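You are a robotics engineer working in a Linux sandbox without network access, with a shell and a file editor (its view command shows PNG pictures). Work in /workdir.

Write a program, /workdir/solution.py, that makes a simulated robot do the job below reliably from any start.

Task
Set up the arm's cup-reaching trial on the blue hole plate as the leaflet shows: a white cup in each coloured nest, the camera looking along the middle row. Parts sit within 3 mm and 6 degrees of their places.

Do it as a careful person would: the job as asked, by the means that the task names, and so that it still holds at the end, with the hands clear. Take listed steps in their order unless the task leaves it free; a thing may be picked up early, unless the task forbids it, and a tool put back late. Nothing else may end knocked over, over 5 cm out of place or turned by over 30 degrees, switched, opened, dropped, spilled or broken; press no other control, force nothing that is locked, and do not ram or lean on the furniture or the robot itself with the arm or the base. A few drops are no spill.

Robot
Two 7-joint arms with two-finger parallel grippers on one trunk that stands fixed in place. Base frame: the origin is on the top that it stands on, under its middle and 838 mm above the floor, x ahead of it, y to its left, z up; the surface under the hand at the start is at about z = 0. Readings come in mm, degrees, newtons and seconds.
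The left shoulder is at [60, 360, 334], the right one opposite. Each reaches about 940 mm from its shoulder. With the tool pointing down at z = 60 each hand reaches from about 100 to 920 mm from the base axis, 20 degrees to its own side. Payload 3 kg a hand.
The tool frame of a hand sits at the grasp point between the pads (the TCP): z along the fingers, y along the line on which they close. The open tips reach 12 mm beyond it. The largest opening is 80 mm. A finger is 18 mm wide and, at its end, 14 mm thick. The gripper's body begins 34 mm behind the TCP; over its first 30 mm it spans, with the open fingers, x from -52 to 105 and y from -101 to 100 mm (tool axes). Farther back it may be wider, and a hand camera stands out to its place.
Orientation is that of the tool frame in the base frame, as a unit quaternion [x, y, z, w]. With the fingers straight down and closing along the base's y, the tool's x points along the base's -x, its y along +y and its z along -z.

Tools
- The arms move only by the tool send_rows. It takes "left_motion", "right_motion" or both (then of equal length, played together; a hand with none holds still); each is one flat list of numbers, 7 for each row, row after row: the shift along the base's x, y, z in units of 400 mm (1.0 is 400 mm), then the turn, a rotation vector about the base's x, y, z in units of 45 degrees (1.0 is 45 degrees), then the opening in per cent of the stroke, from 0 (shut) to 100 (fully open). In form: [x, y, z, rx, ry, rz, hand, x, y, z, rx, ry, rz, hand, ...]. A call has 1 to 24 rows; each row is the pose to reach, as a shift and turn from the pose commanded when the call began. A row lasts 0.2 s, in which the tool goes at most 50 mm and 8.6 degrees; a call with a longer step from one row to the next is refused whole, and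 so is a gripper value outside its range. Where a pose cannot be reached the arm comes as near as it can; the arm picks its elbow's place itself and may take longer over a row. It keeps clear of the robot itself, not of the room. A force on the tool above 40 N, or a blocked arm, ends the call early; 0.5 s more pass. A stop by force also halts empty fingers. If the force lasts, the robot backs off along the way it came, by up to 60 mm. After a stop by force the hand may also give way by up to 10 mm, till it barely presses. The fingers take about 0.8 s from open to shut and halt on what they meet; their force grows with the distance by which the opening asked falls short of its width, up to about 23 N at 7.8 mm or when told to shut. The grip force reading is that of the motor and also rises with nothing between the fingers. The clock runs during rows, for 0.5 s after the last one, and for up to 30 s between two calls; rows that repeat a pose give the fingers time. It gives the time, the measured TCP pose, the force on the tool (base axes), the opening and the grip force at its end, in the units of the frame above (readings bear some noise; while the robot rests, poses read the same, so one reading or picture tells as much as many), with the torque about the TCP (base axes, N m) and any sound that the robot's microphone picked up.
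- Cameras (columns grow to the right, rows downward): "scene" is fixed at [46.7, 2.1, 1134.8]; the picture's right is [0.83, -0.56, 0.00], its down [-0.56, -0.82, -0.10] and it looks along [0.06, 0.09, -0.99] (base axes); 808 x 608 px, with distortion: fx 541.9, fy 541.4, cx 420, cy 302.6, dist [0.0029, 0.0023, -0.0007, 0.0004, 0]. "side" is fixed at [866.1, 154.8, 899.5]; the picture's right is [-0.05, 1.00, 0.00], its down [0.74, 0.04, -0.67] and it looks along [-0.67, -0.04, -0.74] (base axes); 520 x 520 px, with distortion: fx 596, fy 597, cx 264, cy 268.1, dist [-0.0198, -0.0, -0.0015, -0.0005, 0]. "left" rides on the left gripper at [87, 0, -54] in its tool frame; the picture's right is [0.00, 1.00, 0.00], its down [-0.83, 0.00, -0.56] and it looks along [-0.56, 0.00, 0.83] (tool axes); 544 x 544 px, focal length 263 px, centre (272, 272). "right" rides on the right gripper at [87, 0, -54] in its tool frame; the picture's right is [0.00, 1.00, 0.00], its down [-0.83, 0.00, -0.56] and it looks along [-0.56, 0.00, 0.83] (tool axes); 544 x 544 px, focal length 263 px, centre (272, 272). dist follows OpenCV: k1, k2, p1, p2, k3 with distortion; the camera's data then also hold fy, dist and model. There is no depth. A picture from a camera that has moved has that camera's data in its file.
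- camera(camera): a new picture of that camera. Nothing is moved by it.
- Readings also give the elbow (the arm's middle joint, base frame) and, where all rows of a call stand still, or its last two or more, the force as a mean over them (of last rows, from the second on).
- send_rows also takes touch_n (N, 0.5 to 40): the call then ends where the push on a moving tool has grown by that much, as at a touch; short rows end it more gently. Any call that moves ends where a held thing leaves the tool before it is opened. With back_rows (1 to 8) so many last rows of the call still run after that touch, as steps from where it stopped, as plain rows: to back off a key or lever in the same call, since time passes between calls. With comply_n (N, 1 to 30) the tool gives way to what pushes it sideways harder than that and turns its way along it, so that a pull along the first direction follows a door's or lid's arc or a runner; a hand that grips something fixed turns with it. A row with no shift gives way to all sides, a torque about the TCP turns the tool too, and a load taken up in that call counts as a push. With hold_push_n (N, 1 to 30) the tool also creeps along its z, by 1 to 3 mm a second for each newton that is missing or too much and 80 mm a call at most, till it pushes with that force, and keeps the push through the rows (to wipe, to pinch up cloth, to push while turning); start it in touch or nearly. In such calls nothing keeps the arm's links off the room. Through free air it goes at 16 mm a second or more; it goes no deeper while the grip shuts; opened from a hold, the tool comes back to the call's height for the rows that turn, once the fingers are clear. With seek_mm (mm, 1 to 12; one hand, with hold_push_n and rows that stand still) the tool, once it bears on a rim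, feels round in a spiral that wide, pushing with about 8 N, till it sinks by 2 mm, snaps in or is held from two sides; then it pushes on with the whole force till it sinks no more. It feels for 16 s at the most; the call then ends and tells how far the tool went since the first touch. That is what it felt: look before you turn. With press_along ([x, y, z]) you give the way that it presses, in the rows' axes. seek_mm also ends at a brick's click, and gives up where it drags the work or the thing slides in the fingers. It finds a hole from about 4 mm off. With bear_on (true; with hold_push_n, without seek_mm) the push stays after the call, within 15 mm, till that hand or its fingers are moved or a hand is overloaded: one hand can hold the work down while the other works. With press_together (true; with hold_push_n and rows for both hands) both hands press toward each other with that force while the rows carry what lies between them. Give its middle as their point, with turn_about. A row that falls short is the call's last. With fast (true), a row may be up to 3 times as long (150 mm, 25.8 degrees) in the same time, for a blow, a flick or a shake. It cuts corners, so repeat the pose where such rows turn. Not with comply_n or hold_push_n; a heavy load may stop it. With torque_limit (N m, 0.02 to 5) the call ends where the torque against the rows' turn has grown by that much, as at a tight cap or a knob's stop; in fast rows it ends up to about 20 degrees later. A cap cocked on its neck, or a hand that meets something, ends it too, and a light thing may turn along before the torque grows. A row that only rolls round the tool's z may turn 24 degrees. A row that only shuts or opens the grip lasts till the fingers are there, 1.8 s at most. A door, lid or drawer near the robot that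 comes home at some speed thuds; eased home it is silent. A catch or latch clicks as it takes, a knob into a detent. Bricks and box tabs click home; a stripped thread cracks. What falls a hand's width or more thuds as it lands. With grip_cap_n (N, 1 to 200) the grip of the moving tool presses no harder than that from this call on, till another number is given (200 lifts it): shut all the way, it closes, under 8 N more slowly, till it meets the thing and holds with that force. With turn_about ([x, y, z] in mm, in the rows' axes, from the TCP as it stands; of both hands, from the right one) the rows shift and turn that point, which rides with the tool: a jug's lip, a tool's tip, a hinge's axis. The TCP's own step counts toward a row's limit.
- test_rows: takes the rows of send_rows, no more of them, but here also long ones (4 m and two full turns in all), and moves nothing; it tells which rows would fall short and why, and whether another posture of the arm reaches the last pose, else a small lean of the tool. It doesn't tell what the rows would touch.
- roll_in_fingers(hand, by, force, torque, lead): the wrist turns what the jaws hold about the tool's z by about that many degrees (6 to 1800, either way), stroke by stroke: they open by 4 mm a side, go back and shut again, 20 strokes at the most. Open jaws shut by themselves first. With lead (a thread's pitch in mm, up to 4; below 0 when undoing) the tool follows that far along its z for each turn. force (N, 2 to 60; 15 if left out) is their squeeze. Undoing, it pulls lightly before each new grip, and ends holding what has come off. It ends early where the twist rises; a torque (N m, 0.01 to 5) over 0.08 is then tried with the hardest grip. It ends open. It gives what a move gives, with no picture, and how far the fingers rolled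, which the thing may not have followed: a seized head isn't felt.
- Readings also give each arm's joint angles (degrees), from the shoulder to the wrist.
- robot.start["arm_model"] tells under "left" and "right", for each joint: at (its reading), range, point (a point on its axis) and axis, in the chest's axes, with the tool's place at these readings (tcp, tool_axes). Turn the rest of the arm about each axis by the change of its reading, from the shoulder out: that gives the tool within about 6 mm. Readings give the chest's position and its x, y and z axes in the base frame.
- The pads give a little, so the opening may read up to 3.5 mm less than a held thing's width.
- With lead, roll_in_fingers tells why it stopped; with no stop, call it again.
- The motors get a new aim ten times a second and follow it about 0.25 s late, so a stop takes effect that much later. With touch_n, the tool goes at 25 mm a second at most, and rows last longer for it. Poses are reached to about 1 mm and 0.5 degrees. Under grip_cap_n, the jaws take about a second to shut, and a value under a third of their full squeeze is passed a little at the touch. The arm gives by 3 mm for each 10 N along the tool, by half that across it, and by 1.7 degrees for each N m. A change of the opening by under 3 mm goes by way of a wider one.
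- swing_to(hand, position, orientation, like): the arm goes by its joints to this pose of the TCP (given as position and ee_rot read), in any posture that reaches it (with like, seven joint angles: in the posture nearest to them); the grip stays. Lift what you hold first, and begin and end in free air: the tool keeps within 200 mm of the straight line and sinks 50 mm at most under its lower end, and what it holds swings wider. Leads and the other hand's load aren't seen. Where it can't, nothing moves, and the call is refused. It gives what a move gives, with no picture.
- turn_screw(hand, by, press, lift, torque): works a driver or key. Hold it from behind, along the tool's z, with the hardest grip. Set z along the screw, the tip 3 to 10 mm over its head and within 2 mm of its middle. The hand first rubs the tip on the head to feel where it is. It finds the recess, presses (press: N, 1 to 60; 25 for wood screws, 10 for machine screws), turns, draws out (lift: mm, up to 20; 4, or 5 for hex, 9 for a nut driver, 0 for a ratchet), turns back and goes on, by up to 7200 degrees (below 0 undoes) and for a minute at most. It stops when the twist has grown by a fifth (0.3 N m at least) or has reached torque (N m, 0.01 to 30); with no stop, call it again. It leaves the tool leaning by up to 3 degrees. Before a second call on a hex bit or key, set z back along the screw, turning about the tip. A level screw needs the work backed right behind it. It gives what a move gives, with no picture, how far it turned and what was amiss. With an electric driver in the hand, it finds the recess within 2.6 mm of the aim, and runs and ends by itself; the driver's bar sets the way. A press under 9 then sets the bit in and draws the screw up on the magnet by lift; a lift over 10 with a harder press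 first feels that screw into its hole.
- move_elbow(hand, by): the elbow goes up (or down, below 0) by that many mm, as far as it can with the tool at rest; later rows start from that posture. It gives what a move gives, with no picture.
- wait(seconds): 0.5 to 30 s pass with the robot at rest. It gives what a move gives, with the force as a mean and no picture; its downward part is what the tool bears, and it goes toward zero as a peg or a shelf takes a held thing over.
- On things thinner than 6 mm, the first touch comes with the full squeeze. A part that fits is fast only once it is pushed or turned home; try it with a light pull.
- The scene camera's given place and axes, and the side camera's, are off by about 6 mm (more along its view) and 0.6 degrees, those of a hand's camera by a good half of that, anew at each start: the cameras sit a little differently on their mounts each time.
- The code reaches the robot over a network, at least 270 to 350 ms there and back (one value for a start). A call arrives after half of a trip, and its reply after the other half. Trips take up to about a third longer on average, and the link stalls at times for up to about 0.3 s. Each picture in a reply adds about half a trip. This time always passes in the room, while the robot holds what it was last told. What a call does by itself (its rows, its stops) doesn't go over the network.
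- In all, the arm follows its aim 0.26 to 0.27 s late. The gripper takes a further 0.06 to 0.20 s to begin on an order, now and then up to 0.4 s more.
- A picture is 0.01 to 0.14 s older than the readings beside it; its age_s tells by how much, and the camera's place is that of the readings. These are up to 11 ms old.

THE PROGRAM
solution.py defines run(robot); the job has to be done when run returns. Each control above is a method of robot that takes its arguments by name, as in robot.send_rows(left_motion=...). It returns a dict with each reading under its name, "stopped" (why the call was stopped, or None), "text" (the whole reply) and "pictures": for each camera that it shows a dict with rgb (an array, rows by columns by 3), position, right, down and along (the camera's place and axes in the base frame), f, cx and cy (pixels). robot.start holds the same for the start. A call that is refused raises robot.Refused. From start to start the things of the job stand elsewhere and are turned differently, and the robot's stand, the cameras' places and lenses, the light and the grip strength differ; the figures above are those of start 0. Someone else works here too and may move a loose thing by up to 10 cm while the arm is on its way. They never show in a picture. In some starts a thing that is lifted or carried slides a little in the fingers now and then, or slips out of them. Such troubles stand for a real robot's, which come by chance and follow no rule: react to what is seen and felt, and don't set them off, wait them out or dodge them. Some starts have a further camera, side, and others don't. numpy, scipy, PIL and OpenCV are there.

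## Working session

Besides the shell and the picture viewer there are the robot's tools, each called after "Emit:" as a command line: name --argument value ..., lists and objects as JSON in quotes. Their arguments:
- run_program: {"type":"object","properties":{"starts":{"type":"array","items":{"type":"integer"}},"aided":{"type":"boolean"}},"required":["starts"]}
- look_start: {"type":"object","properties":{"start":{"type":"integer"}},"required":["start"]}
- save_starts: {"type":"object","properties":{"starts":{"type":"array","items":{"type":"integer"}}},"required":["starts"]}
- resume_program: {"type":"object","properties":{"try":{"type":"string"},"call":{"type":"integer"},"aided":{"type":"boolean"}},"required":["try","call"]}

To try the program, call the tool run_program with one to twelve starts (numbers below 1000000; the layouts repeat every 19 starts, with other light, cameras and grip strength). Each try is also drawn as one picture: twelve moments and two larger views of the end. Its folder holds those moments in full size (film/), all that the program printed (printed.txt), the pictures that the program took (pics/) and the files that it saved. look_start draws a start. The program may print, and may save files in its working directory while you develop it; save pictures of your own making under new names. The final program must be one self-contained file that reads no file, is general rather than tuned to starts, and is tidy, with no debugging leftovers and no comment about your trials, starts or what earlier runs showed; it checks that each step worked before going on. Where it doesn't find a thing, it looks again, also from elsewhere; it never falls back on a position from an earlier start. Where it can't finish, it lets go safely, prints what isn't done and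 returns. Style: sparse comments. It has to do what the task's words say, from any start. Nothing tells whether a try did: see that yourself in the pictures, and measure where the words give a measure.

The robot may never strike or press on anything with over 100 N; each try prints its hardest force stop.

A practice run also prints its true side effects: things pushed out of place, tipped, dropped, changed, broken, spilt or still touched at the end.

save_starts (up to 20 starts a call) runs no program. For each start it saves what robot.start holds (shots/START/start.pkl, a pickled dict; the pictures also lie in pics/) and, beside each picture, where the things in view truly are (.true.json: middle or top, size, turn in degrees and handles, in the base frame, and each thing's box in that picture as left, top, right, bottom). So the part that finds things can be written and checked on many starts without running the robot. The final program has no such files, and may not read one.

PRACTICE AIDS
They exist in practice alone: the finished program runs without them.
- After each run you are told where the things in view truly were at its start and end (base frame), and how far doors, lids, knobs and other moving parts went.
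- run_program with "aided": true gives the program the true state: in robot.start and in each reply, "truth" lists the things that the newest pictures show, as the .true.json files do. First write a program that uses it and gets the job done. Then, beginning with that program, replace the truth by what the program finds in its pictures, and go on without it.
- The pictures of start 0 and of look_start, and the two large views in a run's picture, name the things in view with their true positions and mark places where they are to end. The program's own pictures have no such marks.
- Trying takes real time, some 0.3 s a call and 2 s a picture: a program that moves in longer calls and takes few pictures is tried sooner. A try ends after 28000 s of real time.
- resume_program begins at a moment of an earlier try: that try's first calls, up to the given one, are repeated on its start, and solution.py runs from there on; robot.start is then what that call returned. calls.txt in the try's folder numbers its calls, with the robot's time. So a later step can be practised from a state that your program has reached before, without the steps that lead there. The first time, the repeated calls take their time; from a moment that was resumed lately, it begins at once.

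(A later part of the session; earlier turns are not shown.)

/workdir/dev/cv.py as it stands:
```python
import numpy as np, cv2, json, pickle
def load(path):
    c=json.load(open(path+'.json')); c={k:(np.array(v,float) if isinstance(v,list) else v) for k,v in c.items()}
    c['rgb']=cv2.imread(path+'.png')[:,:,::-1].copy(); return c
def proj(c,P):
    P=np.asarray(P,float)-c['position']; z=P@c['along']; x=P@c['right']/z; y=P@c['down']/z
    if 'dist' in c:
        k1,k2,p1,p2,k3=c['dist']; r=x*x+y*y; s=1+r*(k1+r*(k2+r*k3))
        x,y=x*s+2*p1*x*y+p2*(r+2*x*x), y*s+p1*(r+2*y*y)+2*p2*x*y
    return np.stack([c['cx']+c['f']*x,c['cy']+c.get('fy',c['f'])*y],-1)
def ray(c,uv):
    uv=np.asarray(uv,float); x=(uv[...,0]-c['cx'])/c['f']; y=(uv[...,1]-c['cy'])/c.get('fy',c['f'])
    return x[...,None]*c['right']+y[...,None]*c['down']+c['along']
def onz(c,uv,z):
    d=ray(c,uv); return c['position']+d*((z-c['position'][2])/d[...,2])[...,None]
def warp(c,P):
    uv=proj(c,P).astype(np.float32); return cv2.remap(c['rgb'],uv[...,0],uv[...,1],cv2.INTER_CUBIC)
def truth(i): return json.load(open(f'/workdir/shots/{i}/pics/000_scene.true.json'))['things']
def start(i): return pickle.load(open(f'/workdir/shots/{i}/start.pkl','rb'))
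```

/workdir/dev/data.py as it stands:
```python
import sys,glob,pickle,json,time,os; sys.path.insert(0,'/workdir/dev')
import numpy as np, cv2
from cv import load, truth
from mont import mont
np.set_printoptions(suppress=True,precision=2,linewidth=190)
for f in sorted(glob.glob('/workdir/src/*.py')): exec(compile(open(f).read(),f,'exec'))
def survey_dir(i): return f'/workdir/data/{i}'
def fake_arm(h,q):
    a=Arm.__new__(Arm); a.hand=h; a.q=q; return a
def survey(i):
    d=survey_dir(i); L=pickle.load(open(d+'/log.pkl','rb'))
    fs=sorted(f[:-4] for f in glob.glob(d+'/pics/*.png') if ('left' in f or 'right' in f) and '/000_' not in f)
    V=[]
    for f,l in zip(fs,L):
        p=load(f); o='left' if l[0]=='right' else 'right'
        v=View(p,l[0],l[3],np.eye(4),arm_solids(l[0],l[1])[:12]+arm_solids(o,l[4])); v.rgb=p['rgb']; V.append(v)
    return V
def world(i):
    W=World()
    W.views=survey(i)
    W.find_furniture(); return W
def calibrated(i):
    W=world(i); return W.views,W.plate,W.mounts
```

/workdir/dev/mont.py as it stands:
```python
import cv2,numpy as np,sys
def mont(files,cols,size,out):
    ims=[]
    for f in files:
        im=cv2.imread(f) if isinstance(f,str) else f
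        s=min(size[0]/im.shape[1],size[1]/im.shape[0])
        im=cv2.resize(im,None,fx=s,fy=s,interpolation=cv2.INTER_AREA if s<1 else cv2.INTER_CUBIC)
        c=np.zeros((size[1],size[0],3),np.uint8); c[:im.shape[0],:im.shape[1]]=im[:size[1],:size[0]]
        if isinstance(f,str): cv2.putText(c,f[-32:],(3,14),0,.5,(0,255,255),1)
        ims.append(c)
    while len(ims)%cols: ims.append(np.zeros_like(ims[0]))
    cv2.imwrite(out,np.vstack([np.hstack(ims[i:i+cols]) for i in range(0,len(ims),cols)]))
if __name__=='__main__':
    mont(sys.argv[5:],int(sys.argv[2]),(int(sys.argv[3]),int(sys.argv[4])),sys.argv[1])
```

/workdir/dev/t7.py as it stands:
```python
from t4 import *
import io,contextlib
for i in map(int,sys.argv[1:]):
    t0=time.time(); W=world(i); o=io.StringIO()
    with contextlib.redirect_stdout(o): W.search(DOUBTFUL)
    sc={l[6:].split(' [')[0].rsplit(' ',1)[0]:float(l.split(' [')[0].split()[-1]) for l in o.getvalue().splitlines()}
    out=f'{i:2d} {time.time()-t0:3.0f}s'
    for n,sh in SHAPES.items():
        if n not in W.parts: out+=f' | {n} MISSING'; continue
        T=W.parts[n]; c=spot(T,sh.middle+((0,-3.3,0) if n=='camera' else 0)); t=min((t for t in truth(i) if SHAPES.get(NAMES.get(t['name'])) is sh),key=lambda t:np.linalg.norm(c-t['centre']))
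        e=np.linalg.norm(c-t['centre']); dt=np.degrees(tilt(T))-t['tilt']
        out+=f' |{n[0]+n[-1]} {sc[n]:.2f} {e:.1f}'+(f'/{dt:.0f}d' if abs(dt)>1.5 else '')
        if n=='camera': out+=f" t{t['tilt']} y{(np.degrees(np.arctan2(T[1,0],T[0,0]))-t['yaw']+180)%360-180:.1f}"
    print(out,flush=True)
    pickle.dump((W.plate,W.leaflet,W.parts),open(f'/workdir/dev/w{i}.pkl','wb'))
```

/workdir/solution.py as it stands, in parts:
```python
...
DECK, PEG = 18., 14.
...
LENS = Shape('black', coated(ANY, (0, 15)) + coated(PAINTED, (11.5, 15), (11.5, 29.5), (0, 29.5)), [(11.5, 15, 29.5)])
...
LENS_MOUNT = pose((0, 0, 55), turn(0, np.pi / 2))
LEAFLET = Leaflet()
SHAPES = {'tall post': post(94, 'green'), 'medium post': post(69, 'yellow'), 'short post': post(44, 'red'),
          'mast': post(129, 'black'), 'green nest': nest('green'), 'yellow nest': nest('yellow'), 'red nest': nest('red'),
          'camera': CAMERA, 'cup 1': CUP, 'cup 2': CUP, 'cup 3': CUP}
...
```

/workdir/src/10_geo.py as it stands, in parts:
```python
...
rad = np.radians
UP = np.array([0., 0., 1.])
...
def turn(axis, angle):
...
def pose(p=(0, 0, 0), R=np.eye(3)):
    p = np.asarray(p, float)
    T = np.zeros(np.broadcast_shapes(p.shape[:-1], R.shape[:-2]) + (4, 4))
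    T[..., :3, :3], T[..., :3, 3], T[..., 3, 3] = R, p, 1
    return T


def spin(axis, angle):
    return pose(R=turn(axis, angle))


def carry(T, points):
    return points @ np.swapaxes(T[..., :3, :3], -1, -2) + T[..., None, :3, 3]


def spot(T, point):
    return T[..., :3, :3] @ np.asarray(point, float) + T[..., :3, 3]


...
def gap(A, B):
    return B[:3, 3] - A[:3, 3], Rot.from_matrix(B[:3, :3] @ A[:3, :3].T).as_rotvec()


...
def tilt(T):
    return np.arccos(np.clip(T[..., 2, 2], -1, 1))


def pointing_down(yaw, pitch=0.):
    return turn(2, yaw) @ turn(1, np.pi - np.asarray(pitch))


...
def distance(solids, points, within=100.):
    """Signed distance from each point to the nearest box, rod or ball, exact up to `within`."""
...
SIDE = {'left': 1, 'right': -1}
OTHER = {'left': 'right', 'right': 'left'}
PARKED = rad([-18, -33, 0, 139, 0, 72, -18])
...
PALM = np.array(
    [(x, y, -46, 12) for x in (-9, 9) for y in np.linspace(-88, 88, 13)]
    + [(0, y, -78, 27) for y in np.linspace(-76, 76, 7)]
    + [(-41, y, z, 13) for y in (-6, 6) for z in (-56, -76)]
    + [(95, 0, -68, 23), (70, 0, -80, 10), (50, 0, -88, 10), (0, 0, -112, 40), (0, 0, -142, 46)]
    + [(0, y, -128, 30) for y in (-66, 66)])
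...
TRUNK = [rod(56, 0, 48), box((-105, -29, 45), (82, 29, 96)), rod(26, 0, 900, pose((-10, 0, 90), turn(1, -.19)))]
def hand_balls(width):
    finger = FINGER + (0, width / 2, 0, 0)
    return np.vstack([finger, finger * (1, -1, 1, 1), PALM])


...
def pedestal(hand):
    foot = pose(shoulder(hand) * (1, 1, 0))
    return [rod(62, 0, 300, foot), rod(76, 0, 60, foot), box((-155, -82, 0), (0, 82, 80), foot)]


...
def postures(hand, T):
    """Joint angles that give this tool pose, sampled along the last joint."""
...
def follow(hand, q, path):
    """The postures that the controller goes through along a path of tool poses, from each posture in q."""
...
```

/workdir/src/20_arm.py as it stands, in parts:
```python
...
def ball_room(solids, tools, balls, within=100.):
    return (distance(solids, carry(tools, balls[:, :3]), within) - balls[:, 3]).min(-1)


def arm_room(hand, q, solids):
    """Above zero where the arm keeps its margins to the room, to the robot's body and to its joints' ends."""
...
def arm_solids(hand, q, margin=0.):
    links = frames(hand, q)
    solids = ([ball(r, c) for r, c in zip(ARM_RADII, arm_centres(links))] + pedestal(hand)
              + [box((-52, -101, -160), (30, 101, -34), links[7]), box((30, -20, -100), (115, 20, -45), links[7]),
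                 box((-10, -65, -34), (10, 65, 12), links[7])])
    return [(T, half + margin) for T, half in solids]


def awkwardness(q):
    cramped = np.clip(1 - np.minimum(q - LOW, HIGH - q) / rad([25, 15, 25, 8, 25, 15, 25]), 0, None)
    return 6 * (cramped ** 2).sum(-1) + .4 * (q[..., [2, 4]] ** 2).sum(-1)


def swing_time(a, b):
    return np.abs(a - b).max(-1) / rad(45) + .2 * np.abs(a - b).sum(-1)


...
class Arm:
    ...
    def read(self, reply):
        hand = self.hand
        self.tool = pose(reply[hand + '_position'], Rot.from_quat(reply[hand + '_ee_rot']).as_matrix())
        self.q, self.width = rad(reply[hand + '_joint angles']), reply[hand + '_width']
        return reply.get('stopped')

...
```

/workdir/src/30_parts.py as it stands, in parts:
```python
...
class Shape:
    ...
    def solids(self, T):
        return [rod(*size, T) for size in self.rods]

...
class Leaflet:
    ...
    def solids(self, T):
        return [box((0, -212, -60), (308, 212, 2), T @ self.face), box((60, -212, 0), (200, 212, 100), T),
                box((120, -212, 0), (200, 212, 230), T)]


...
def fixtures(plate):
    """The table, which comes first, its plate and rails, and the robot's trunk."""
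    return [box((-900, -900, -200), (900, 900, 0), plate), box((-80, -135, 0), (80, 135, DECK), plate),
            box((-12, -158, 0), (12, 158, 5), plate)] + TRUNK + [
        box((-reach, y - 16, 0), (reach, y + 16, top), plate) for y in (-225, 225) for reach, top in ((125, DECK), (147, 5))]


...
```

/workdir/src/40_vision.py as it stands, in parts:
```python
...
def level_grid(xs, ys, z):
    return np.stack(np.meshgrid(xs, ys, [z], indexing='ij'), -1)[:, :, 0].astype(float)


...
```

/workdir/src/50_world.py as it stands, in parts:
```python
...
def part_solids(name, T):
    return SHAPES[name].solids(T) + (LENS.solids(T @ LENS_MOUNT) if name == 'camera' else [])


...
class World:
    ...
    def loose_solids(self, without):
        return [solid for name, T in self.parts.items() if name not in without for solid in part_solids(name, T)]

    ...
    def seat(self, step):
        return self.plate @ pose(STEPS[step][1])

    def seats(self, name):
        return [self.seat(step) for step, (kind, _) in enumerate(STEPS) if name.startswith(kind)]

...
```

```bash
cd /workdir; export OMP_NUM_THREADS=1 OPENBLAS_NUM_THREADS=1; cat > src/60_plan.py <<'E'


# ---------------------------------------------------------------- choosing a grasp

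STANDOFF, LIFT = 70., 60.
SPINS = spin(2, rad(np.arange(0, 360, 15)))
Plan = collections.namedtuple('Plan', 'cost hand hold width opening entry')
NO_PLAN = Plan(np.inf, *[None] * 5)


def body_room(shape, holds, balls):
    """How far the hand stays from the part's own turned body."""
    points = carry(holds, balls[:, :3])
    across = np.hypot(points[..., 0], points[..., 1])[..., None] - shape.stretches[0]
    return (np.hypot(across, points[..., 2:] - shape.stretches[1]).min(-1) - balls[:, 3]).min(-1)


@functools.cache
def grips(shape):
    """Ways to hold the shape, by width: tool poses in its frame that close along its y, and their costs."""
    out = []
    for width, low, high in shape.grips:
        heights = np.linspace(low + 4, high - 4, 2 + int((high - low) / 9))
        pitch, height, back = np.array(list(itertools.product(rad(np.arange(-150, 151, 10)), heights, (0, 4.5)))).T
        holds = pose(np.outer(height, UP), pointing_down(0, pitch)) @ pose(np.outer(-back, UP))
        line = carry(np.linalg.inv(holds), np.outer(np.arange(low + .5, high), UP))
        overlap = ((np.abs(line[..., 0]) < 8) & (line[..., 2] > -6) & (line[..., 2] < 10.5)).sum(1)
        usable = ((overlap >= 7) & (body_room(shape, holds, hand_balls(width + 2)) > -.5) & (body_room(shape, holds, PALM) > 8)
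                  & ((back == 0) | (np.abs(pitch) > .5)))
        shallow = (14 - high + height).clip(0) * (np.abs(pitch) < .6)
        cost = 2.5 * (1 - overlap / 16).clip(0) + .06 * back + .012 * np.abs(height - shape.middle[2]) + .06 * shallow
        out.append((width, holds[usable], cost[usable]))
    return out


def hand_costs(tools, opening, solids, wanted=True, steepest=rad(86)):
    """The cost of having the hand at each tool pose, with its straight ways back and up. The table is solids[0]."""
    balls = hand_balls(opening)
    lean = np.arccos(np.clip(-tools[..., 2, 2], -1, 1))
    live = (lean < steepest) & wanted
    low, room = np.zeros(live.shape), np.full(live.shape, 20.)
    if live.any():
        low[live] = ball_room(solids[:1], tools[live], balls)
    live &= low > 2.4
    for move, length in [(backed, 0.)] + [(move, length) for length in (15., 35., 65.) for move in (backed, raised)]:
        if live.any():
            room[live] = np.minimum(room[live], ball_room(solids[1:], move(tools[live], length), balls, 62) - .04 * length)
            live &= room > 2
    return np.where(live, (lean / rad(45)) ** 2 + 3 * (1 - room / 12).clip(0) ** 2 + (1 - low / 8).clip(0), np.inf)


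def station(hand, T, solids, near, way_in):
    """The cost and the posture from which the arm goes straight in to T, and can leave back or up."""
    Q = postures(hand, T)
    costs = awkwardness(Q) + .2 * swing_time(Q, near)
    order = np.argsort(costs)[:180:3]
    order = order[arm_room(hand, Q[order], solids) > 0] if len(order) else order
    if not len(order):
        return np.inf, None
    order = order[np.unique(np.linspace(0, 1, 7) ** 2 * (len(order) - 1) // 1).astype(int)]
    ways = {move: follow(hand, Q[order], move(T, np.linspace(0, length, 4)[1:]))
            for move, length in ((backed, STANDOFF), (raised, LIFT))}
    paths = np.concatenate(list(ways.values()), 1)
    costs = np.where(arm_room(hand, paths, solids).min(1) > 0, costs[order] + .5 * awkwardness(paths).max(1), np.inf)
    return costs.min(), ways[way_in][costs.argmin(), -1]


def beside_arm(hand, solids):
    return solids + arm_solids(OTHER[hand], PARKED, 12)


def cheapest(known_costs, further_cost, budget):
    """The best of options whose further costs are slow to work out: its cost, its index and what came with it."""
    best = np.inf, None, None
    for k in np.argsort(known_costs)[:budget]:
        if known_costs[k] >= best[0] - .5:
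            break
        cost, result = further_cost(k)
        if known_costs[k] + cost < best[0]:
            best, budget = (known_costs[k] + cost, k, result), min(budget, 60)
        budget -= 1
        if budget < 0:
            break
    return best


def best_station(hand, tools, costs, solids, near, way_in):
    return cheapest(costs, lambda k: station(hand, tools[k], solids, near, way_in), 60)


def level_spin(T):
    """The turn about a part's axis that brings its y level."""
    return spin(2, np.arctan2(T[2, 1], T[2, 0]) if tilt(T) > .05 else 0.)


def grasp_options(name, T, targets, solids, spare, steepest):
    """Grasps that leave the hand room at T and at a target. A single target is keyed: its heading counts."""
    keyed, spins, options = len(targets) == 1, level_spin(T) @ SPINS, []
    lens = LENS.solids(T @ LENS_MOUNT) if name == 'camera' else []
    for width, holds, hold_costs in grips(SHAPES[name]):
        picks, places = T @ spins @ holds[:, None], (targets @ spins if keyed else targets) @ holds[:, None]
        wanted = (-places[..., 2, 2] > np.cos(steepest)).any(1, keepdims=True) & (ball_room(lens, picks, hand_balls(width)) > 3)
        pick_costs = hand_costs(picks, width + spare, solids + lens, wanted, steepest) + hold_costs[:, None]
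        pick_costs += .4 * (1 + picks[..., :3, 0] @ T[:3, 1]) * bool(lens)
        wanted = np.isfinite(pick_costs) if keyed else np.isfinite(pick_costs).any(1, keepdims=True)
        place_costs = hand_costs(places, width + spare, solids, wanted, steepest)
        for k, j in np.argwhere(np.isfinite(pick_costs)):
            ends = slice(j, j + 1) if keyed else slice(None)
            options.append((pick_costs[k, j], spins[j] @ holds[k], width, (width, k, j * keyed), places[k, ends], place_costs[k, ends]))
    return options


def plan_move(name, T, targets, solids, postures_now, failures):
    """The best grasp that takes a part from T to one of the target poses."""
    def setback(hand, tool):
        """A change of arms costs a little, and a grasp like one that has failed costs much."""
        failed = [gap(tool, other) for other_hand, other in failures if other_hand == hand]
        return (.6 * (np.abs(postures_now[hand] - PARKED).max() < .1)
                + sum(3 * np.exp(-3 * twist @ twist - shift @ shift / 2000) for shift, twist in failed))

    def arm_cost(k):
        hand, (_, hold, _, key, places, place_costs) = options[k]
        around_arm = beside_arm(hand, solids)
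        if placing.get((hand, key)) == np.inf:
            return np.inf, None
        cost, entry = station(hand, T @ hold, around_arm, postures_now[hand], backed)
        if cost < np.inf and (hand, key) not in placing:
            placing[hand, key] = best_station(hand, places, place_costs, around_arm, entry, raised)[0] - place_costs.min()
        return cost + placing.get((hand, key), 0), entry

    best = NO_PLAN
    for spare, steepest, surcharge, good_enough in ((14, 35, 0, 3.5), (14, 86, 0, 6), (8, 86, 1.2, np.inf)):
        options, placing = list(itertools.product(SIDE, grasp_options(name, T, targets, solids, spare, rad(steepest)))), {}
        known = [surcharge + option[0] + option[-1].min() + setback(hand, T @ option[1]) for hand, option in options]
        cost, k, entry = cheapest(known, arm_cost, 1500)
        if cost < best.cost:
            hand, (_, hold, width, *_) = options[k]
            best = Plan(cost, hand, hold, width, width + spare, entry)
        if best.cost < good_enough:
            break
    return best


def refuges(name, world):
    """Groups of poses where a part can wait: upright ones first, then others that lean no more than it does."""
    shape, plate = SHAPES[name], world.plate
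    trial = [solid for step, (kind, _) in enumerate(STEPS) for solid in part_solids(kind.replace('cup', 'cup 1'), world.seat(step))]
    others = TRUNK + pedestal('left') + pedestal('right') + LEAFLET.solids(world.leaflet) + world.loose_solids([name]) + trial
    ground = carry(plate, level_grid(np.arange(-170, 200, 20), np.arange(-380, 400, 20), 0).reshape(-1, 3))
    holes = carry(plate, ALL_HOLES - PEG * UP)

    def roomiest(places, rooms, count):
        chosen = []
        while len(chosen) < count and rooms.max() > shape.radius + 14:
            chosen.append(places[rooms.argmax()])
            rooms = np.where(np.linalg.norm(places - chosen[-1], axis=1) < 50, 0, rooms)
        return np.reshape(chosen, (-1, 1, 3))

    spots = roomiest(ground, distance(others + fixtures(plate)[1:], ground + 4 * UP, 200) - .1 * np.linalg.norm(ground - plate[:3, 3], axis=1), 5)
    upright = roomiest(holes, distance(others, holes + 20 * UP, 200), 12) if shape.peg else spots
    groups = [pose(upright) @ SPINS[::2]]
    for lean, height in shape.rests[1:3] * (name != 'camera'):
        if lean < 100:
            rest = SPINS[::2, None] @ pose(height * UP, turn(1, rad(lean))) @ pose(-shape.middle) @ SPINS[::12]
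            groups.append(pose(spots) @ rest.reshape(-1, 4, 4))
    return [group.reshape(-1, 4, 4) for group in groups if group.size]
E
cat > dev/t13.py <<'E'
from data import *
def ang(T): return np.degrees(np.arccos(np.clip(-T[2,2],-1,1)))
for i in map(int,sys.argv[1:]):
    W=World(); W.plate,W.leaflet,W.parts=pickle.load(open(f'dev/w{i}.pkl','rb')); now={h:PARKED for h in SIDE}; o=f'{i:2d}'; t0=time.time()
    for k,(kind,_) in enumerate(STEPS):
        name=kind if kind!='cup' else f'cup {k-7}'; T=W.parts[name]; seat=W.seat(k)
        p=plan_move(name,T,seat[None] if name=='camera' else seat@SPINS,W.solids(name),now,[])
        o+=f' |{name[0]+name[-1]}'
        if p.cost>8:
            o+=f'({p.cost:.0f})'; p=plan_move(name,T,refuges(name,W)[0],W.solids(name),now,[])
        if p.hand:
            o+=f'{p.hand[0].upper()}{p.cost:.1f} {ang(T@p.hold):.0f}/{ang(p.hold):.0f}'+('*' if p.opening-p.width<10 else '')
            now={h:PARKED for h in SIDE}; now[p.hand]=p.entry
        else: o+='NONE'
        W.parts[name]=seat
    print(o,f'{time.time()-t0:.0f}s',flush=True)
E
(python3 dev/t7.py 18 5 8 15 | cut -c1-8,95-; timeout 500 python3 dev/t13.py 0 2 4 6 8 10 12 14 16 18 ) > /tmp/a.txt 2>&1 & timeout 560 python3 dev/t13.py 1 3 7 9 11 13 17 5 15 >/tmp/b.txt 2>&1; wait; sort -n /tmp/a.txt /tmp/b.txt
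```

```text
 0 |ttL1.9 0/0 |mt(inf)NONE |stL1.1 0/0 |mtL1.4 10/10 |rtL6.5 10/10 |ytR3.7 37/0 |gtR2.9 30/30 |caR4.5 20/20 |c1R2.2 20/20 |c2R1.1 10/10 |c3R1.0 10/10 20s
 1 |ttR1.5 0/0 |mtR7.7 10/10 |stL2.6 10/10 |mtL1.1 0/0 |rtR2.4 10/10 |ytR2.3 10/10 |gtL3.1 30/30 |caR3.1 0/0 |c1R1.3 0/0 |c2R1.1 0/0 |c3R1.4 10/10 26s
 2 |ttL1.8 0/0 |mtL0.7 0/0 |stL1.1 0/0 |mtL1.3 0/0 |rtL3.0 10/10 |ytR2.9 27/10 |gtR1.9 10/10 |caR1.3 0/0 |c1R1.1 0/0 |c2R1.2 0/0 |c3R2.0 20/20 16s
 3 |ttL1.6 0/0 |mtR3.8 10/10 |st(13)R9.5 10/10 |mtR3.2 10/10 |rtR1.9 10/10 |yt(inf)NONE |gtL2.7 16/20 |caR3.6 0/0 |c1R1.3 10/10 |c2R1.2 0/0 |c3R2.3 10/10 33s
 4 |ttL6.4 20/70 |mtL0.7 10/10 |stL1.1 0/0 |mtL1.1 0/0 |rtL2.7 4/30 |ytL1.7 10/10 |gtL5.2 10/40 |caL1.9 0/0 |c1L6.3 10/10 |c2L1.5 10/10 |c3L6.3 10/10 27s
 5  32s  0.9 |c1 0.62 1.4 |c2 0.59 1.3 |c3 0.54 0.7 |ca 0.62 0.8 t0 y0.5
 5 |ttR2.1 10/10 |mtR0.6 0/0 |stR1.3 0/0 |mtR1.9 10/10 |rtR4.4 4/30 |ytR1.8 10/10 |gtR2.6 10/10 |caR3.3 20/20 |c1R1.8 10/10 |c2R1.0 10/10 |c3R1.8 10/10 22s
 6 |ttR2.0 10/10 |mt(8)R8.2 10/10 |st(8)R7.7 10/10 |mtR2.0 10/10 |rtR2.8 30/30 |ytR1.2 10/10 |gtR3.1 10/10 |caR2.3 0/0 |c1R1.2 0/0 |c2R0.9 0/0 |c3R1.3 10/10 54s
 7 |ttL1.5 0/0 |mtL1.1 20/20 |stL1.4 0/0 |mtL1.1 0/0 |rtL6.8 10/10 |ytL2.3 10/10 |gtL2.4 6/30 |ca(24)NONE |c1L1.1 0/0 |c2L0.8 0/0 |c3R2.5 20/20 25s
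 8  25s .64 0.9/2d |c1 0.50 0.2 |c2 0.47 0.4 |c3 0.45 0.4 |ca 0.58 1.5/-2d t93 y-9.2
 8 |ttR1.9 0/0 |mtR0.6 0/0 |stR2.7 10/10 |mtR1.3 10/10 |rtR4.5 10/40 |ytL2.2 0/0 |gtL2.5 6/30 |ca(13)NONE |c1L1.1 0/0 |c2L0.8 0/0 |c3L1.0 0/0 17s
 9 |ttR1.5 10/10 |mtR0.5 0/0 |stR1.1 0/0 |mtR1.5 10/10 |rtR1.6 0/0 |ytR4.6 9/30 |gtR2.0 10/10 |caR3.7 33/30 |c1R1.2 0/0 |c2R1.1 10/10 |c3R2.0 10/10 18s
10 |tt(inf)NONE |mtL1.6 0/0 |st(inf)NONE |mtL1.1 0/0 |rtR4.0 4/30 |ytR1.4 10/10 |gtR6.5 10/10 |caR3.2 30/30 |c1R1.1 0/0 |c2R1.3 10/10 |c3R1.8 10/10 28s
11 |ttL1.7 0/0 |mtL0.8 0/0 |stL1.2 0/0 |mtL1.1 0/0 |rtL1.5 0/0 |ytL3.1 9/30 |gtR2.4 10/10 |ca(inf)NONE |c1R1.8 10/10 |c2R0.8 0/0 |c3R1.4 10/10 25s
12 |ttR1.5 10/10 |mtR3.7 20/20 |st(8)L2.1 0/0 |mtL1.1 0/0 |rtL1.5 10/10 |yt(11)L10.6 10/10 |gtR4.0 7/30 |caR1.3 10/10 |c1R1.3 0/0 |c2R0.9 0/0 |c3R1.3 0/0 35s
13 |tt(inf)NONE |mtL1.4 10/10 |stL2.0 20/20 |mtL1.2 0/0 |rtR3.9 4/40 |ytR1.5 10/10 |gtR6.5 10/10 |caR2.4 0/0 |c1R1.5 10/10 |c2R1.6 20/20 |c3R3.2 10/10 20s
14 |ttR1.5 10/10 |mtR0.7 0/0 |stR1.2 0/0 |mtR1.6 10/10 |rtR1.4 10/10 |ytR1.6 10/10 |gtR7.3 10/10 |caR3.1 30/30 |c1R1.4 10/10 |c2R1.1 10/10 |c3R2.1 10/10 13s
15  31s  0.9 |c1 0.54 0.3 |c2 0.50 0.5 |c3 0.43 0.5 |ca 0.46 0.9/-2d t93 y0.6
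15 |ttR1.6 0/0 |mtL3.9 30/30 |stL1.4 0/0 |mtL1.1 0/0 |rtL1.5 10/10 |ytL2.3 4/30 |gtR2.4 10/10 |ca(11)NONE |c1R1.0 10/10 |c2R1.9 10/10 |c3R1.4 10/10 22s
16 |tt(inf)NONE |mtR1.4 0/0 |stR2.7 10/10 |mtR1.3 10/10 |rtR5.8 10/10 |ytR2.9 13/20 |gtR1.7 10/10 |ca(12)NONE |c1R1.0 0/0 |c2R1.7 20/20 |c3R1.1 10/10 25s
17 |ttR1.5 0/0 |mtR0.7 10/10 |stL2.4 0/0 |mtL1.4 0/0 |rtL1.8 0/0 |ytL1.8 0/0 |gtL2.6 25/10 |caL7.1 10/80 |c1L1.3 0/0 |c2L7.3 10/10 |c3R2.2 20/20 19s
18  28s  0.7 |c1 0.52 1.7 |c2 0.51 1.2 |c3 0.43 2.2 |ca 0.58 1.2 t0 y-1.0
18 |ttR1.8 0/0 |mtR3.4 30/30 |st(8)R8.2 10/10 |mtR1.8 10/10 |rtR2.2 25/10 |ytR2.1 4/30 |gtR1.5 10/10 |caR1.5 10/10 |c1L1.7 0/0 |c2(8)L8.1 10/10 |c3R5.7 30/30 47s
```

```bash
cd /workdir; export OMP_NUM_THREADS=1 OPENBLAS_NUM_THREADS=1; python3 - <<'E'
s=open('src/60_plan.py').read()
old=s[s.index("@functools.cache\ndef grips"):s.index("def hand_costs")]
new='''@functools.cache
def grips(shape):
    """Ways to hold the shape, by width: tool poses in its frame that close along its y, their pitches and costs."""
    out = []
    for width, low, high in shape.grips:
        heights = np.linspace(low + 4, high - 4, 2 + int((high - low) / 9))
        pitch, height, back = np.array(list(itertools.product(range(-150, 151, 10), heights, (0, 4, 7)))).T
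        holds = pose(np.outer(height, UP), pointing_down(0, rad(pitch))) @ pose(np.outer(-back, UP))
        line = carry(np.linalg.inv(holds), np.outer(np.arange(low + .5, high), UP))
        overlap = ((np.abs(line[..., 0]) < 8) & (line[..., 2] > -6) & (line[..., 2] < 10.5)).sum(1)
        usable = ((overlap >= 7) & (body_room(shape, holds, hand_balls(width + 2)) > -.5) & (body_room(shape, holds, PALM) > 8)
                  & ((back == 0) | (np.abs(pitch) > 25)))
        shallow = (14 - high + height).clip(0) * (np.abs(pitch) < 35)
        cost = 2.5 * (1 - overlap / 16).clip(0) + .015 * back ** 2 + .012 * np.abs(height - shape.middle[2]) + .06 * shallow
        out.append((width, holds[usable], pitch[usable], cost[usable]))
    return out


'''
s=s.replace(old,new)
old=s[s.index("def cheapest("):s.index("def level_spin")]
new='''def cheapest(known_costs, further_cost, patience):
    """The best of options whose further costs are slow to work out: its cost, its index and what came with it."""
    best, left = (np.inf, None, None), 8 * patience
    for k in np.argsort(known_costs):
        if known_costs[k] >= best[0] - .4 or left == 0:
            break
        cost, result = further_cost(k)
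        left -= 1
        if known_costs[k] + cost < best[0]:
            best, left = (known_costs[k] + cost, k, result), patience
    return best


def best_station(hand, tools, costs, solids, near, way_in):
    return cheapest(costs, lambda k: station(hand, tools[k], solids, near, way_in), 12)


'''
s=s.replace(old,new)
old=s[s.index("def grasp_options("):s.index("def refuges")]
new='''def grasp_options(name, T, targets, solids, spare, steepest):
    """Grasps that leave the hand room at T and at a target. A single target is keyed: its heading counts."""
    keyed, spins, options = len(targets) == 1, level_spin(T) @ SPINS, []
    lens = LENS.solids(T @ LENS_MOUNT) if name == 'camera' else []
    for width, holds, pitches, hold_costs in grips(SHAPES[name]):
        picks, places = T @ spins @ holds[:, None], (targets @ spins if keyed else targets) @ holds[:, None]
        wanted = (-places[..., 2, 2] > np.cos(steepest)).any(1, keepdims=True) & (ball_room(lens, picks, hand_balls(width)) > 3)
        pick_costs = hand_costs(picks, width + spare, solids + lens, wanted, steepest) + hold_costs[:, None]
        pick_costs += .3 * (1 + picks[..., :3, 0] @ T[:3, 1]) * bool(lens)
        wanted = np.isfinite(pick_costs) if keyed else np.isfinite(pick_costs).any(1, keepdims=True)
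        place_costs = hand_costs(places, width + spare, solids, wanted, steepest)
        costs = pick_costs + (place_costs if keyed else place_costs.min(1, keepdims=True))
        for pitch, j in itertools.product(np.unique(pitches), range(len(spins))):
            k = np.where(pitches == pitch, costs[:, j], np.inf).argmin()
            ends = slice(j, j + 1) if keyed else slice(None)
            if pitches[k] == pitch and costs[k, j] < np.inf:
                options.append(Grasp(costs[k, j], spins[j] @ holds[k], width, (width, k, j * keyed), places[k, ends],
                                     place_costs[k, ends] - place_costs[k, ends].min()))
    return options


def plan_move(name, T, targets, solids, postures_now, failures):
    """The best grasp that takes a part from T to one of the target poses."""
    def setback(tool):
        """A change of arms costs a little, and a grasp like one that has failed costs much."""
        failed = [gap(tool, other) for other_hand, other in failures if other_hand == hand]
        return (.6 * (np.abs(postures_now[hand] - PARKED).max() < .1)
                + sum(3 * np.exp(-3 * twist @ twist - shift @ shift / 2000) for shift, twist in failed))

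    def arm_cost(k):
        grasp = grasps[k]
        if placing.get(grasp.key) == np.inf:
            return np.inf, None
        cost, entry = station(hand, T @ grasp.hold, solids, postures_now[hand], backed)
        if cost < np.inf and grasp.key not in placing:
            placing[grasp.key] = best_station(hand, grasp.places, grasp.place_costs, solids, entry, raised)[0]
        return cost + placing.get(grasp.key, 0), entry

    best = NO_PLAN
    for spare, steepest, surcharge, good_enough in ((14, 35, 0, 3.5), (14, 86, 0, 6), (8, 86, 1.2, np.inf)):
        grasps = grasp_options(name, T, targets, solids, spare, rad(steepest))
        for hand in SIDE:
            placing, known = {}, np.array([surcharge + grasp.cost + setback(T @ grasp.hold) for grasp in grasps])
            cost, k, entry = cheapest(np.where(known < best.cost - .4, known, np.inf), arm_cost, 40)
            if cost < best.cost:
                best = Plan(cost, hand, grasps[k].hold, grasps[k].width, grasps[k].width + spare, entry)
        if best.cost < good_enough:
            break
    return best


'''
s=s.replace(old,new)
s=s.replace("Plan = collections","Grasp = collections.namedtuple('Grasp', 'cost hold width key places place_costs')\nPlan = collections")
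old=s[s.index("def station("):s.index("def cheapest(")]
new='''def station(hand, T, solids, near, way_in):
    """The cost and the posture from which the arm goes straight in to T, and can leave back or up."""
    paths = {move: move(T, np.linspace(0, length, 4)) for move, length in ((backed, STANDOFF), (raised, LIFT))}
    if ball_room(PARKED_ARM[OTHER[hand]], np.concatenate(list(paths.values())), PALM).min() < 20:
        return np.inf, None
    Q, solids = postures(hand, T), solids + PARKED_ARM[OTHER[hand]]
    costs = awkwardness(Q) + .2 * swing_time(Q, near)
    order = np.argsort(costs)[:180:3]
    order = order[arm_room(hand, Q[order], solids) > 0] if len(order) else order
    if not len(order):
        return np.inf, None
    order = order[np.unique(np.linspace(0, 1, 7) ** 2 * (len(order) - 1) // 1).astype(int)]
    ways = {move: follow(hand, Q[order], path[1:]) for move, path in paths.items()}
    passed = np.concatenate(list(ways.values()), 1)
    costs = np.where(arm_room(hand, passed, solids).min(1) > 0, costs[order] + .5 * awkwardness(passed).max(1), np.inf)
    return costs.min(), ways[way_in][costs.argmin(), -1]


'''
s=s.replace(old,new)
s=s.replace("SPINS = spin(2, rad(np.arange(0, 360, 15)))\n","SPINS = spin(2, rad(np.arange(0, 360, 15)))\nPARKED_ARM = {hand: arm_solids(hand, PARKED, 12) for hand in SIDE}\n")
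s=s.replace("    groups = [pose(upright) @ SPINS[::2]]\n","    groups = [seat @ SPINS for seat in world.seats(name) * (name == 'camera')] + [pose(upright) @ SPINS[::2]]\n")
open('src/60_plan.py','w').write(s)
s=open('dev/t13.py').read()
s=s.replace("if p.cost>8:","if p.cost>7 and tilt(T)>.3 or p.cost>99:")
open('dev/t13.py','w').write(s)
E
timeout 500 python3 dev/t13.py 0 2 4 6 8 10 12 14 16 18 > /tmp/a.txt 2>&1 & timeout 560 python3 dev/t13.py 1 3 7 9 11 13 17 5 15 >/tmp/b.txt 2>&1; wait; sort -n /tmp/a.txt /tmp/b.txt
```

```text
 0 |ttL1.9 10/10 |mt(inf)NONE |stL1.1 0/0 |mtL1.3 10/10 |rtR3.0 10/10 |ytR3.2 27/10 |gtR2.9 40/40 |caR4.3 20/20 |c1L1.6 0/0 |c2L0.9 10/10 |c3R1.9 10/10 25s
 1 |ttR1.6 0/0 |mtL1.6 0/0 |stL1.6 10/10 |mtL1.1 0/0 |rtL2.4 10/10 |ytR3.0 10/10 |gtL3.2 30/30 |caR3.1 0/0 |c1R1.3 0/0 |c2R1.1 10/10 |c3R1.2 0/0 34s
 2 |ttL1.8 0/0 |mtL0.5 0/0 |stL1.1 0/0 |mtL1.2 0/0 |rtR2.3 0/0 |ytR2.1 27/10 |gtR1.9 10/10 |caR1.3 0/0 |c1R1.1 0/0 |c2R1.2 10/10 |c3R2.5 30/30 31s
 3 |ttL1.6 0/0 |mtR4.0 10/10 |stL2.6 10/10 |mtL2.4 20/20 |rtR2.6 10/10 |yt(inf)NONE |gtR2.7 6/30 |caR3.6 10/10 |c1R1.3 10/10 |c2R1.2 0/0 |c3R2.5 10/10 34s
 4 |ttR6.2 30/60 |mtR0.8 0/0 |stR1.5 0/0 |mtR1.1 10/10 |rtR2.8 4/30 |ytR1.8 10/10 |gtR4.5 19/40 |caR1.2 10/10 |c1R1.3 0/0 |c2R1.1 0/0 |c3R0.8 0/0 24s
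 5 |ttR2.1 10/10 |mtR0.6 0/0 |stR1.4 0/0 |mtR1.2 10/10 |rtR4.4 4/30 |ytR1.7 10/10 |gtR2.4 30/30 |caR3.0 20/20 |c1L1.7 0/0 |c2L0.7 0/0 |c3R2.5 10/10 32s
 6 |ttR2.1 10/10 |mtL1.6 0/0 |stL1.1 0/0 |mtL1.2 0/0 |rtL2.6 20/20 |ytL1.7 10/10 |gtR3.3 10/10 |caR2.3 10/10 |c1R1.1 0/0 |c2R0.8 0/0 |c3R1.2 10/10 21s
 7 |ttR1.6 0/0 |mtL2.0 20/20 |stL1.4 0/0 |mtL1.1 0/0 |rtL2.1 20/20 |ytL1.5 10/10 |gtL2.4 6/30 |ca(8)L5.5 17/60 |c1L0.9 0/0 |c2L1.0 10/10 |c3R2.7 20/20 24s
 8 |ttR1.7 0/0 |mtR0.6 0/0 |stL2.6 10/10 |mtL1.0 0/0 |rtR5.2 10/40 |ytL2.2 10/10 |gtL2.5 6/30 |ca(14)L5.8 21/70 |c1L0.9 10/10 |c2L0.8 10/10 |c3L1.0 0/0 28s
 9 |ttR1.6 10/10 |mtR0.6 0/0 |stR1.3 0/0 |mtR1.2 10/10 |rtR1.6 10/10 |ytR4.6 9/30 |gtR2.3 10/10 |caR3.4 33/30 |c1R1.2 0/0 |c2R1.2 0/0 |c3R1.7 20/20 29s
10 |tt(inf)NONE |mtL1.6 0/0 |st(inf)NONE |mtL1.0 0/0 |rtR3.9 4/30 |ytR1.4 10/10 |gtR1.9 20/20 |caL2.6 0/0 |c1L0.9 10/10 |c2L1.0 0/0 |c3R2.7 20/20 27s
11 |ttL1.6 0/0 |mtL0.8 0/0 |stL1.1 0/0 |mtL1.1 0/0 |rtL1.5 0/0 |ytL3.0 9/30 |gtR2.5 10/10 |ca(inf)R6.1 11/80 |c1R1.7 10/10 |c2R0.9 0/0 |c3R1.4 10/10 35s
12 |ttL1.5 0/0 |mtR4.8 20/20 |stL2.1 0/0 |mtL1.0 0/0 |rtL1.6 10/10 |ytR2.4 10/10 |gtR2.9 7/30 |caR1.2 10/10 |c1R1.3 0/0 |c2R0.9 0/0 |c3R1.1 0/0 22s
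13 |tt(inf)NONE |mtL1.4 10/10 |stL2.2 20/20 |mtL1.2 0/0 |rtR4.4 4/40 |ytR1.3 10/10 |gtR2.0 20/20 |caR1.8 0/0 |c1R1.4 10/10 |c2R1.9 20/20 |c3R2.9 10/10 23s
14 |ttR1.7 0/0 |mtR0.9 0/0 |stR1.4 0/0 |mtR1.2 10/10 |rtR1.3 0/0 |ytR1.6 10/10 |gtL2.4 10/10 |caR3.2 30/30 |c1R1.5 10/10 |c2R1.1 0/0 |c3R2.7 30/30 26s
15 |ttR1.5 0/0 |mtL3.9 30/30 |stL1.3 0/0 |mtL1.0 0/0 |rtL1.5 10/10 |ytL2.3 4/30 |gtR2.4 10/10 |ca(11)L8.1 19/80 |c1L1.0 0/0 |c2R2.4 10/10 |c3R1.3 10/10 28s
16 |tt(inf)NONE |mtR1.4 0/0 |stL2.4 0/0 |mtL1.1 0/0 |rtL1.4 10/10 |ytL2.8 3/30 |gtL1.4 0/0 |ca(inf)NONE |c1L1.1 10/10 |c2R2.5 20/20 |c3R1.2 10/10 31s
17 |ttL1.6 0/0 |mtL0.6 0/0 |stL1.5 0/0 |mtL1.3 0/0 |rtL1.7 0/0 |ytL1.9 10/10 |gtL2.0 25/10 |caL7.0 10/80 |c1L1.3 0/0 |c2R2.2 10/10 |c3R1.5 20/20 18s
18 |ttR1.7 0/0 |mtR3.5 30/30 |stL2.4 10/10 |mtL1.2 10/10 |rtL1.9 25/10 |ytR3.1 4/30 |gtR1.5 10/10 |caR1.5 10/10 |c1L1.6 0/0 |c2R1.8 10/10 |c3R4.1 50/50 20s
```

```bash
cd /workdir; export OMP_NUM_THREADS=1 OPENBLAS_NUM_THREADS=1; cat > dev/t14.py <<'E'
from data import *
def ang(T): return np.degrees(np.arccos(np.clip(-T[2,2],-1,1))).round()
for a in sys.argv[1:]:
    i,k=map(int,a.split(':')); W=World(); W.plate,W.leaflet,W.parts=pickle.load(open(f'dev/w{i}.pkl','rb'))
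    for j in range(k): W.parts[STEPS[j][0]]=W.seat(j)
    name=STEPS[k][0]; T=W.parts[name]; S=W.solids(name); print(a,name,spot(T,SHAPES[name].middle),T[:3,2],T[:3,1])
    for w,H,P,c in grips(SHAPES[name]):
        picks=T@level_spin(T)@SPINS@H[:,None]; pc=hand_costs(picks,w+8,S); print(' pickable pitches',np.unique(P[np.isfinite(pc).any(1)]), 'placeable',np.unique(P[np.isfinite(hand_costs(W.seat(k)@SPINS@H[:,None],w+8,S)).any(1)]))
    for tg in [W.seat(k)@SPINS,refuges(name,W)[0]]:
        G=grasp_options(name,T,tg,S,8,rad(86)); print(' options',len(G),len(tg))
        for g in sorted(G,key=lambda g:g.cost)[:6]:
            print('  ',g.cost.round(1),ang(T@g.hold),ang(g.hold),g.hold[:3,3],[ (h,round(station(h,T@g.hold,S,PARKED,backed)[0],1),round(best_station(h,g.places,g.place_costs,S,PARKED,raised)[0],1)) for h in SIDE],np.isfinite(g.place_costs).sum())
E
python3 dev/t14.py 13:0 10:0 16:0 0:1 10:2 16:7 | sed 's/np.float64//g'
```

```text
13:0 tall post [177.31 -19.91  13.12] [-0.99  0.12  0.01] [-0.12 -0.99 -0.  ]
 pickable pitches [-130. -120. -110. -100.  -90.   60.   70.   80.   90.  100.  110.] placeable [-80. -70. -60. -50. -40. -30. -20. -10.   0.  10.  20.  30.  40.  50.  60.  70.]
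 options 0 24
 options 0 144
10:0 tall post [446.84 -62.62  12.96] [ 0.99 -0.1  -0.  ] [0.1  0.99 0.  ]
 pickable pitches [-130. -120. -110. -100.  -90.  -80.   60.   70.   80.   90.  100.  110.] placeable [-80. -70. -60. -50. -40. -30. -20. -10.   0.  10.  20.  30.  40.  50.  60.  70.]
 options 0 24
 options 0 144
16:0 tall post [450.35 -66.12  13.38] [ 1.   -0.05 -0.01] [ 0.05  1.   -0.  ]
 pickable pitches [-130. -120. -110. -100.  -90.   60.   70.   80.   90.  100.  110.] placeable [-80. -70. -60. -50. -40. -30. -20. -10.   0.  10.  20.  30.  40.  50.  60.  70.]
 options 0 24
 options 0 144
0:1 medium post [175.47 -25.23  13.19] [-1.  0.  0.] [-0. -1.  0.]
 pickable pitches [-130. -120. -110. -100.   70.   80.   90.  100.  110.] placeable [-80. -70. -60. -50. -40. -30. -20. -10.   0.  10.  20.  30.  40.  50.]
 options 0 24
 options 0 144
10:2 short post [180.07 -38.7   13.04] [-1.    0.05 -0.03] [-0.05 -1.    0.  ]
 pickable pitches [-130. -120. -110.   70.   80.   90.  100.  110.] placeable [-60. -50. -40. -30. -20. -10.   0.  10.  20.  30.  40.]
 options 0 24
 options 0 144
16:7 camera [230.33 310.66  22.12] [ 0.03  1.   -0.03] [-0.92  0.01 -0.4 ]
 pickable pitches [-130. -120. -110. -100.  -90.  -80.  -70.  -60.   60.   70.   80.   90.  100.  110.  120.] placeable [-80. -70. -60.  60.  70.  80.]
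 pickable pitches [-110. -100.  -90.  -80.  -70.  -60.   30.   40.   50.   60.   70.   80.   90.  100.  110.] placeable [-80. -70. -60. -50. -40. -30. -20. -10.   0.  10.  20.  30.  40.  50.  60.  70.  80.]
 options 16 24
   3.8 22.0 70.0 [ 0.  0. 19.] [('left', inf, (0.9)), ('right', inf, (1.0))] 21
   3.9 22.0 70.0 [ 0.  0. 19.] [('left', inf, (0.6)), ('right', inf, (0.8))] 24
   4.0 12.0 80.0 [ 0.   0.  22.5] [('left', inf, (1.2)), ('right', inf, (6.9))] 19
   4.0 12.0 80.0 [ 0.   0.  22.5] [('left', inf, (0.8)), ('right', inf, (1.6))] 24
   4.6 26.0 70.0 [-3.72 -0.56 23.87] [('left', inf, (0.9)), ('right', inf, (1.0))] 21
   4.6 26.0 70.0 [-3.72 -0.56 23.87] [('left', inf, (0.6)), ('right', inf, (0.8))] 24
 options 16 24
   3.8 22.0 70.0 [ 0.  0. 19.] [('left', inf, (0.9)), ('right', inf, (1.0))] 21
   3.9 22.0 70.0 [ 0.  0. 19.] [('left', inf, (0.6)), ('right', inf, (0.8))] 24
   4.0 12.0 80.0 [ 0.   0.  22.5] [('left', inf, (1.2)), ('right', inf, (6.9))] 19
   4.0 12.0 80.0 [ 0.   0.  22.5] [('left', inf, (0.8)), ('right', inf, (1.6))] 24
   4.6 26.0 70.0 [-3.72 -0.56 23.87] [('left', inf, (0.9)), ('right', inf, (1.0))] 21
   4.6 26.0 70.0 [-3.72 -0.56 23.87] [('left', inf, (0.6)), ('right', inf, (0.8))] 24
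```

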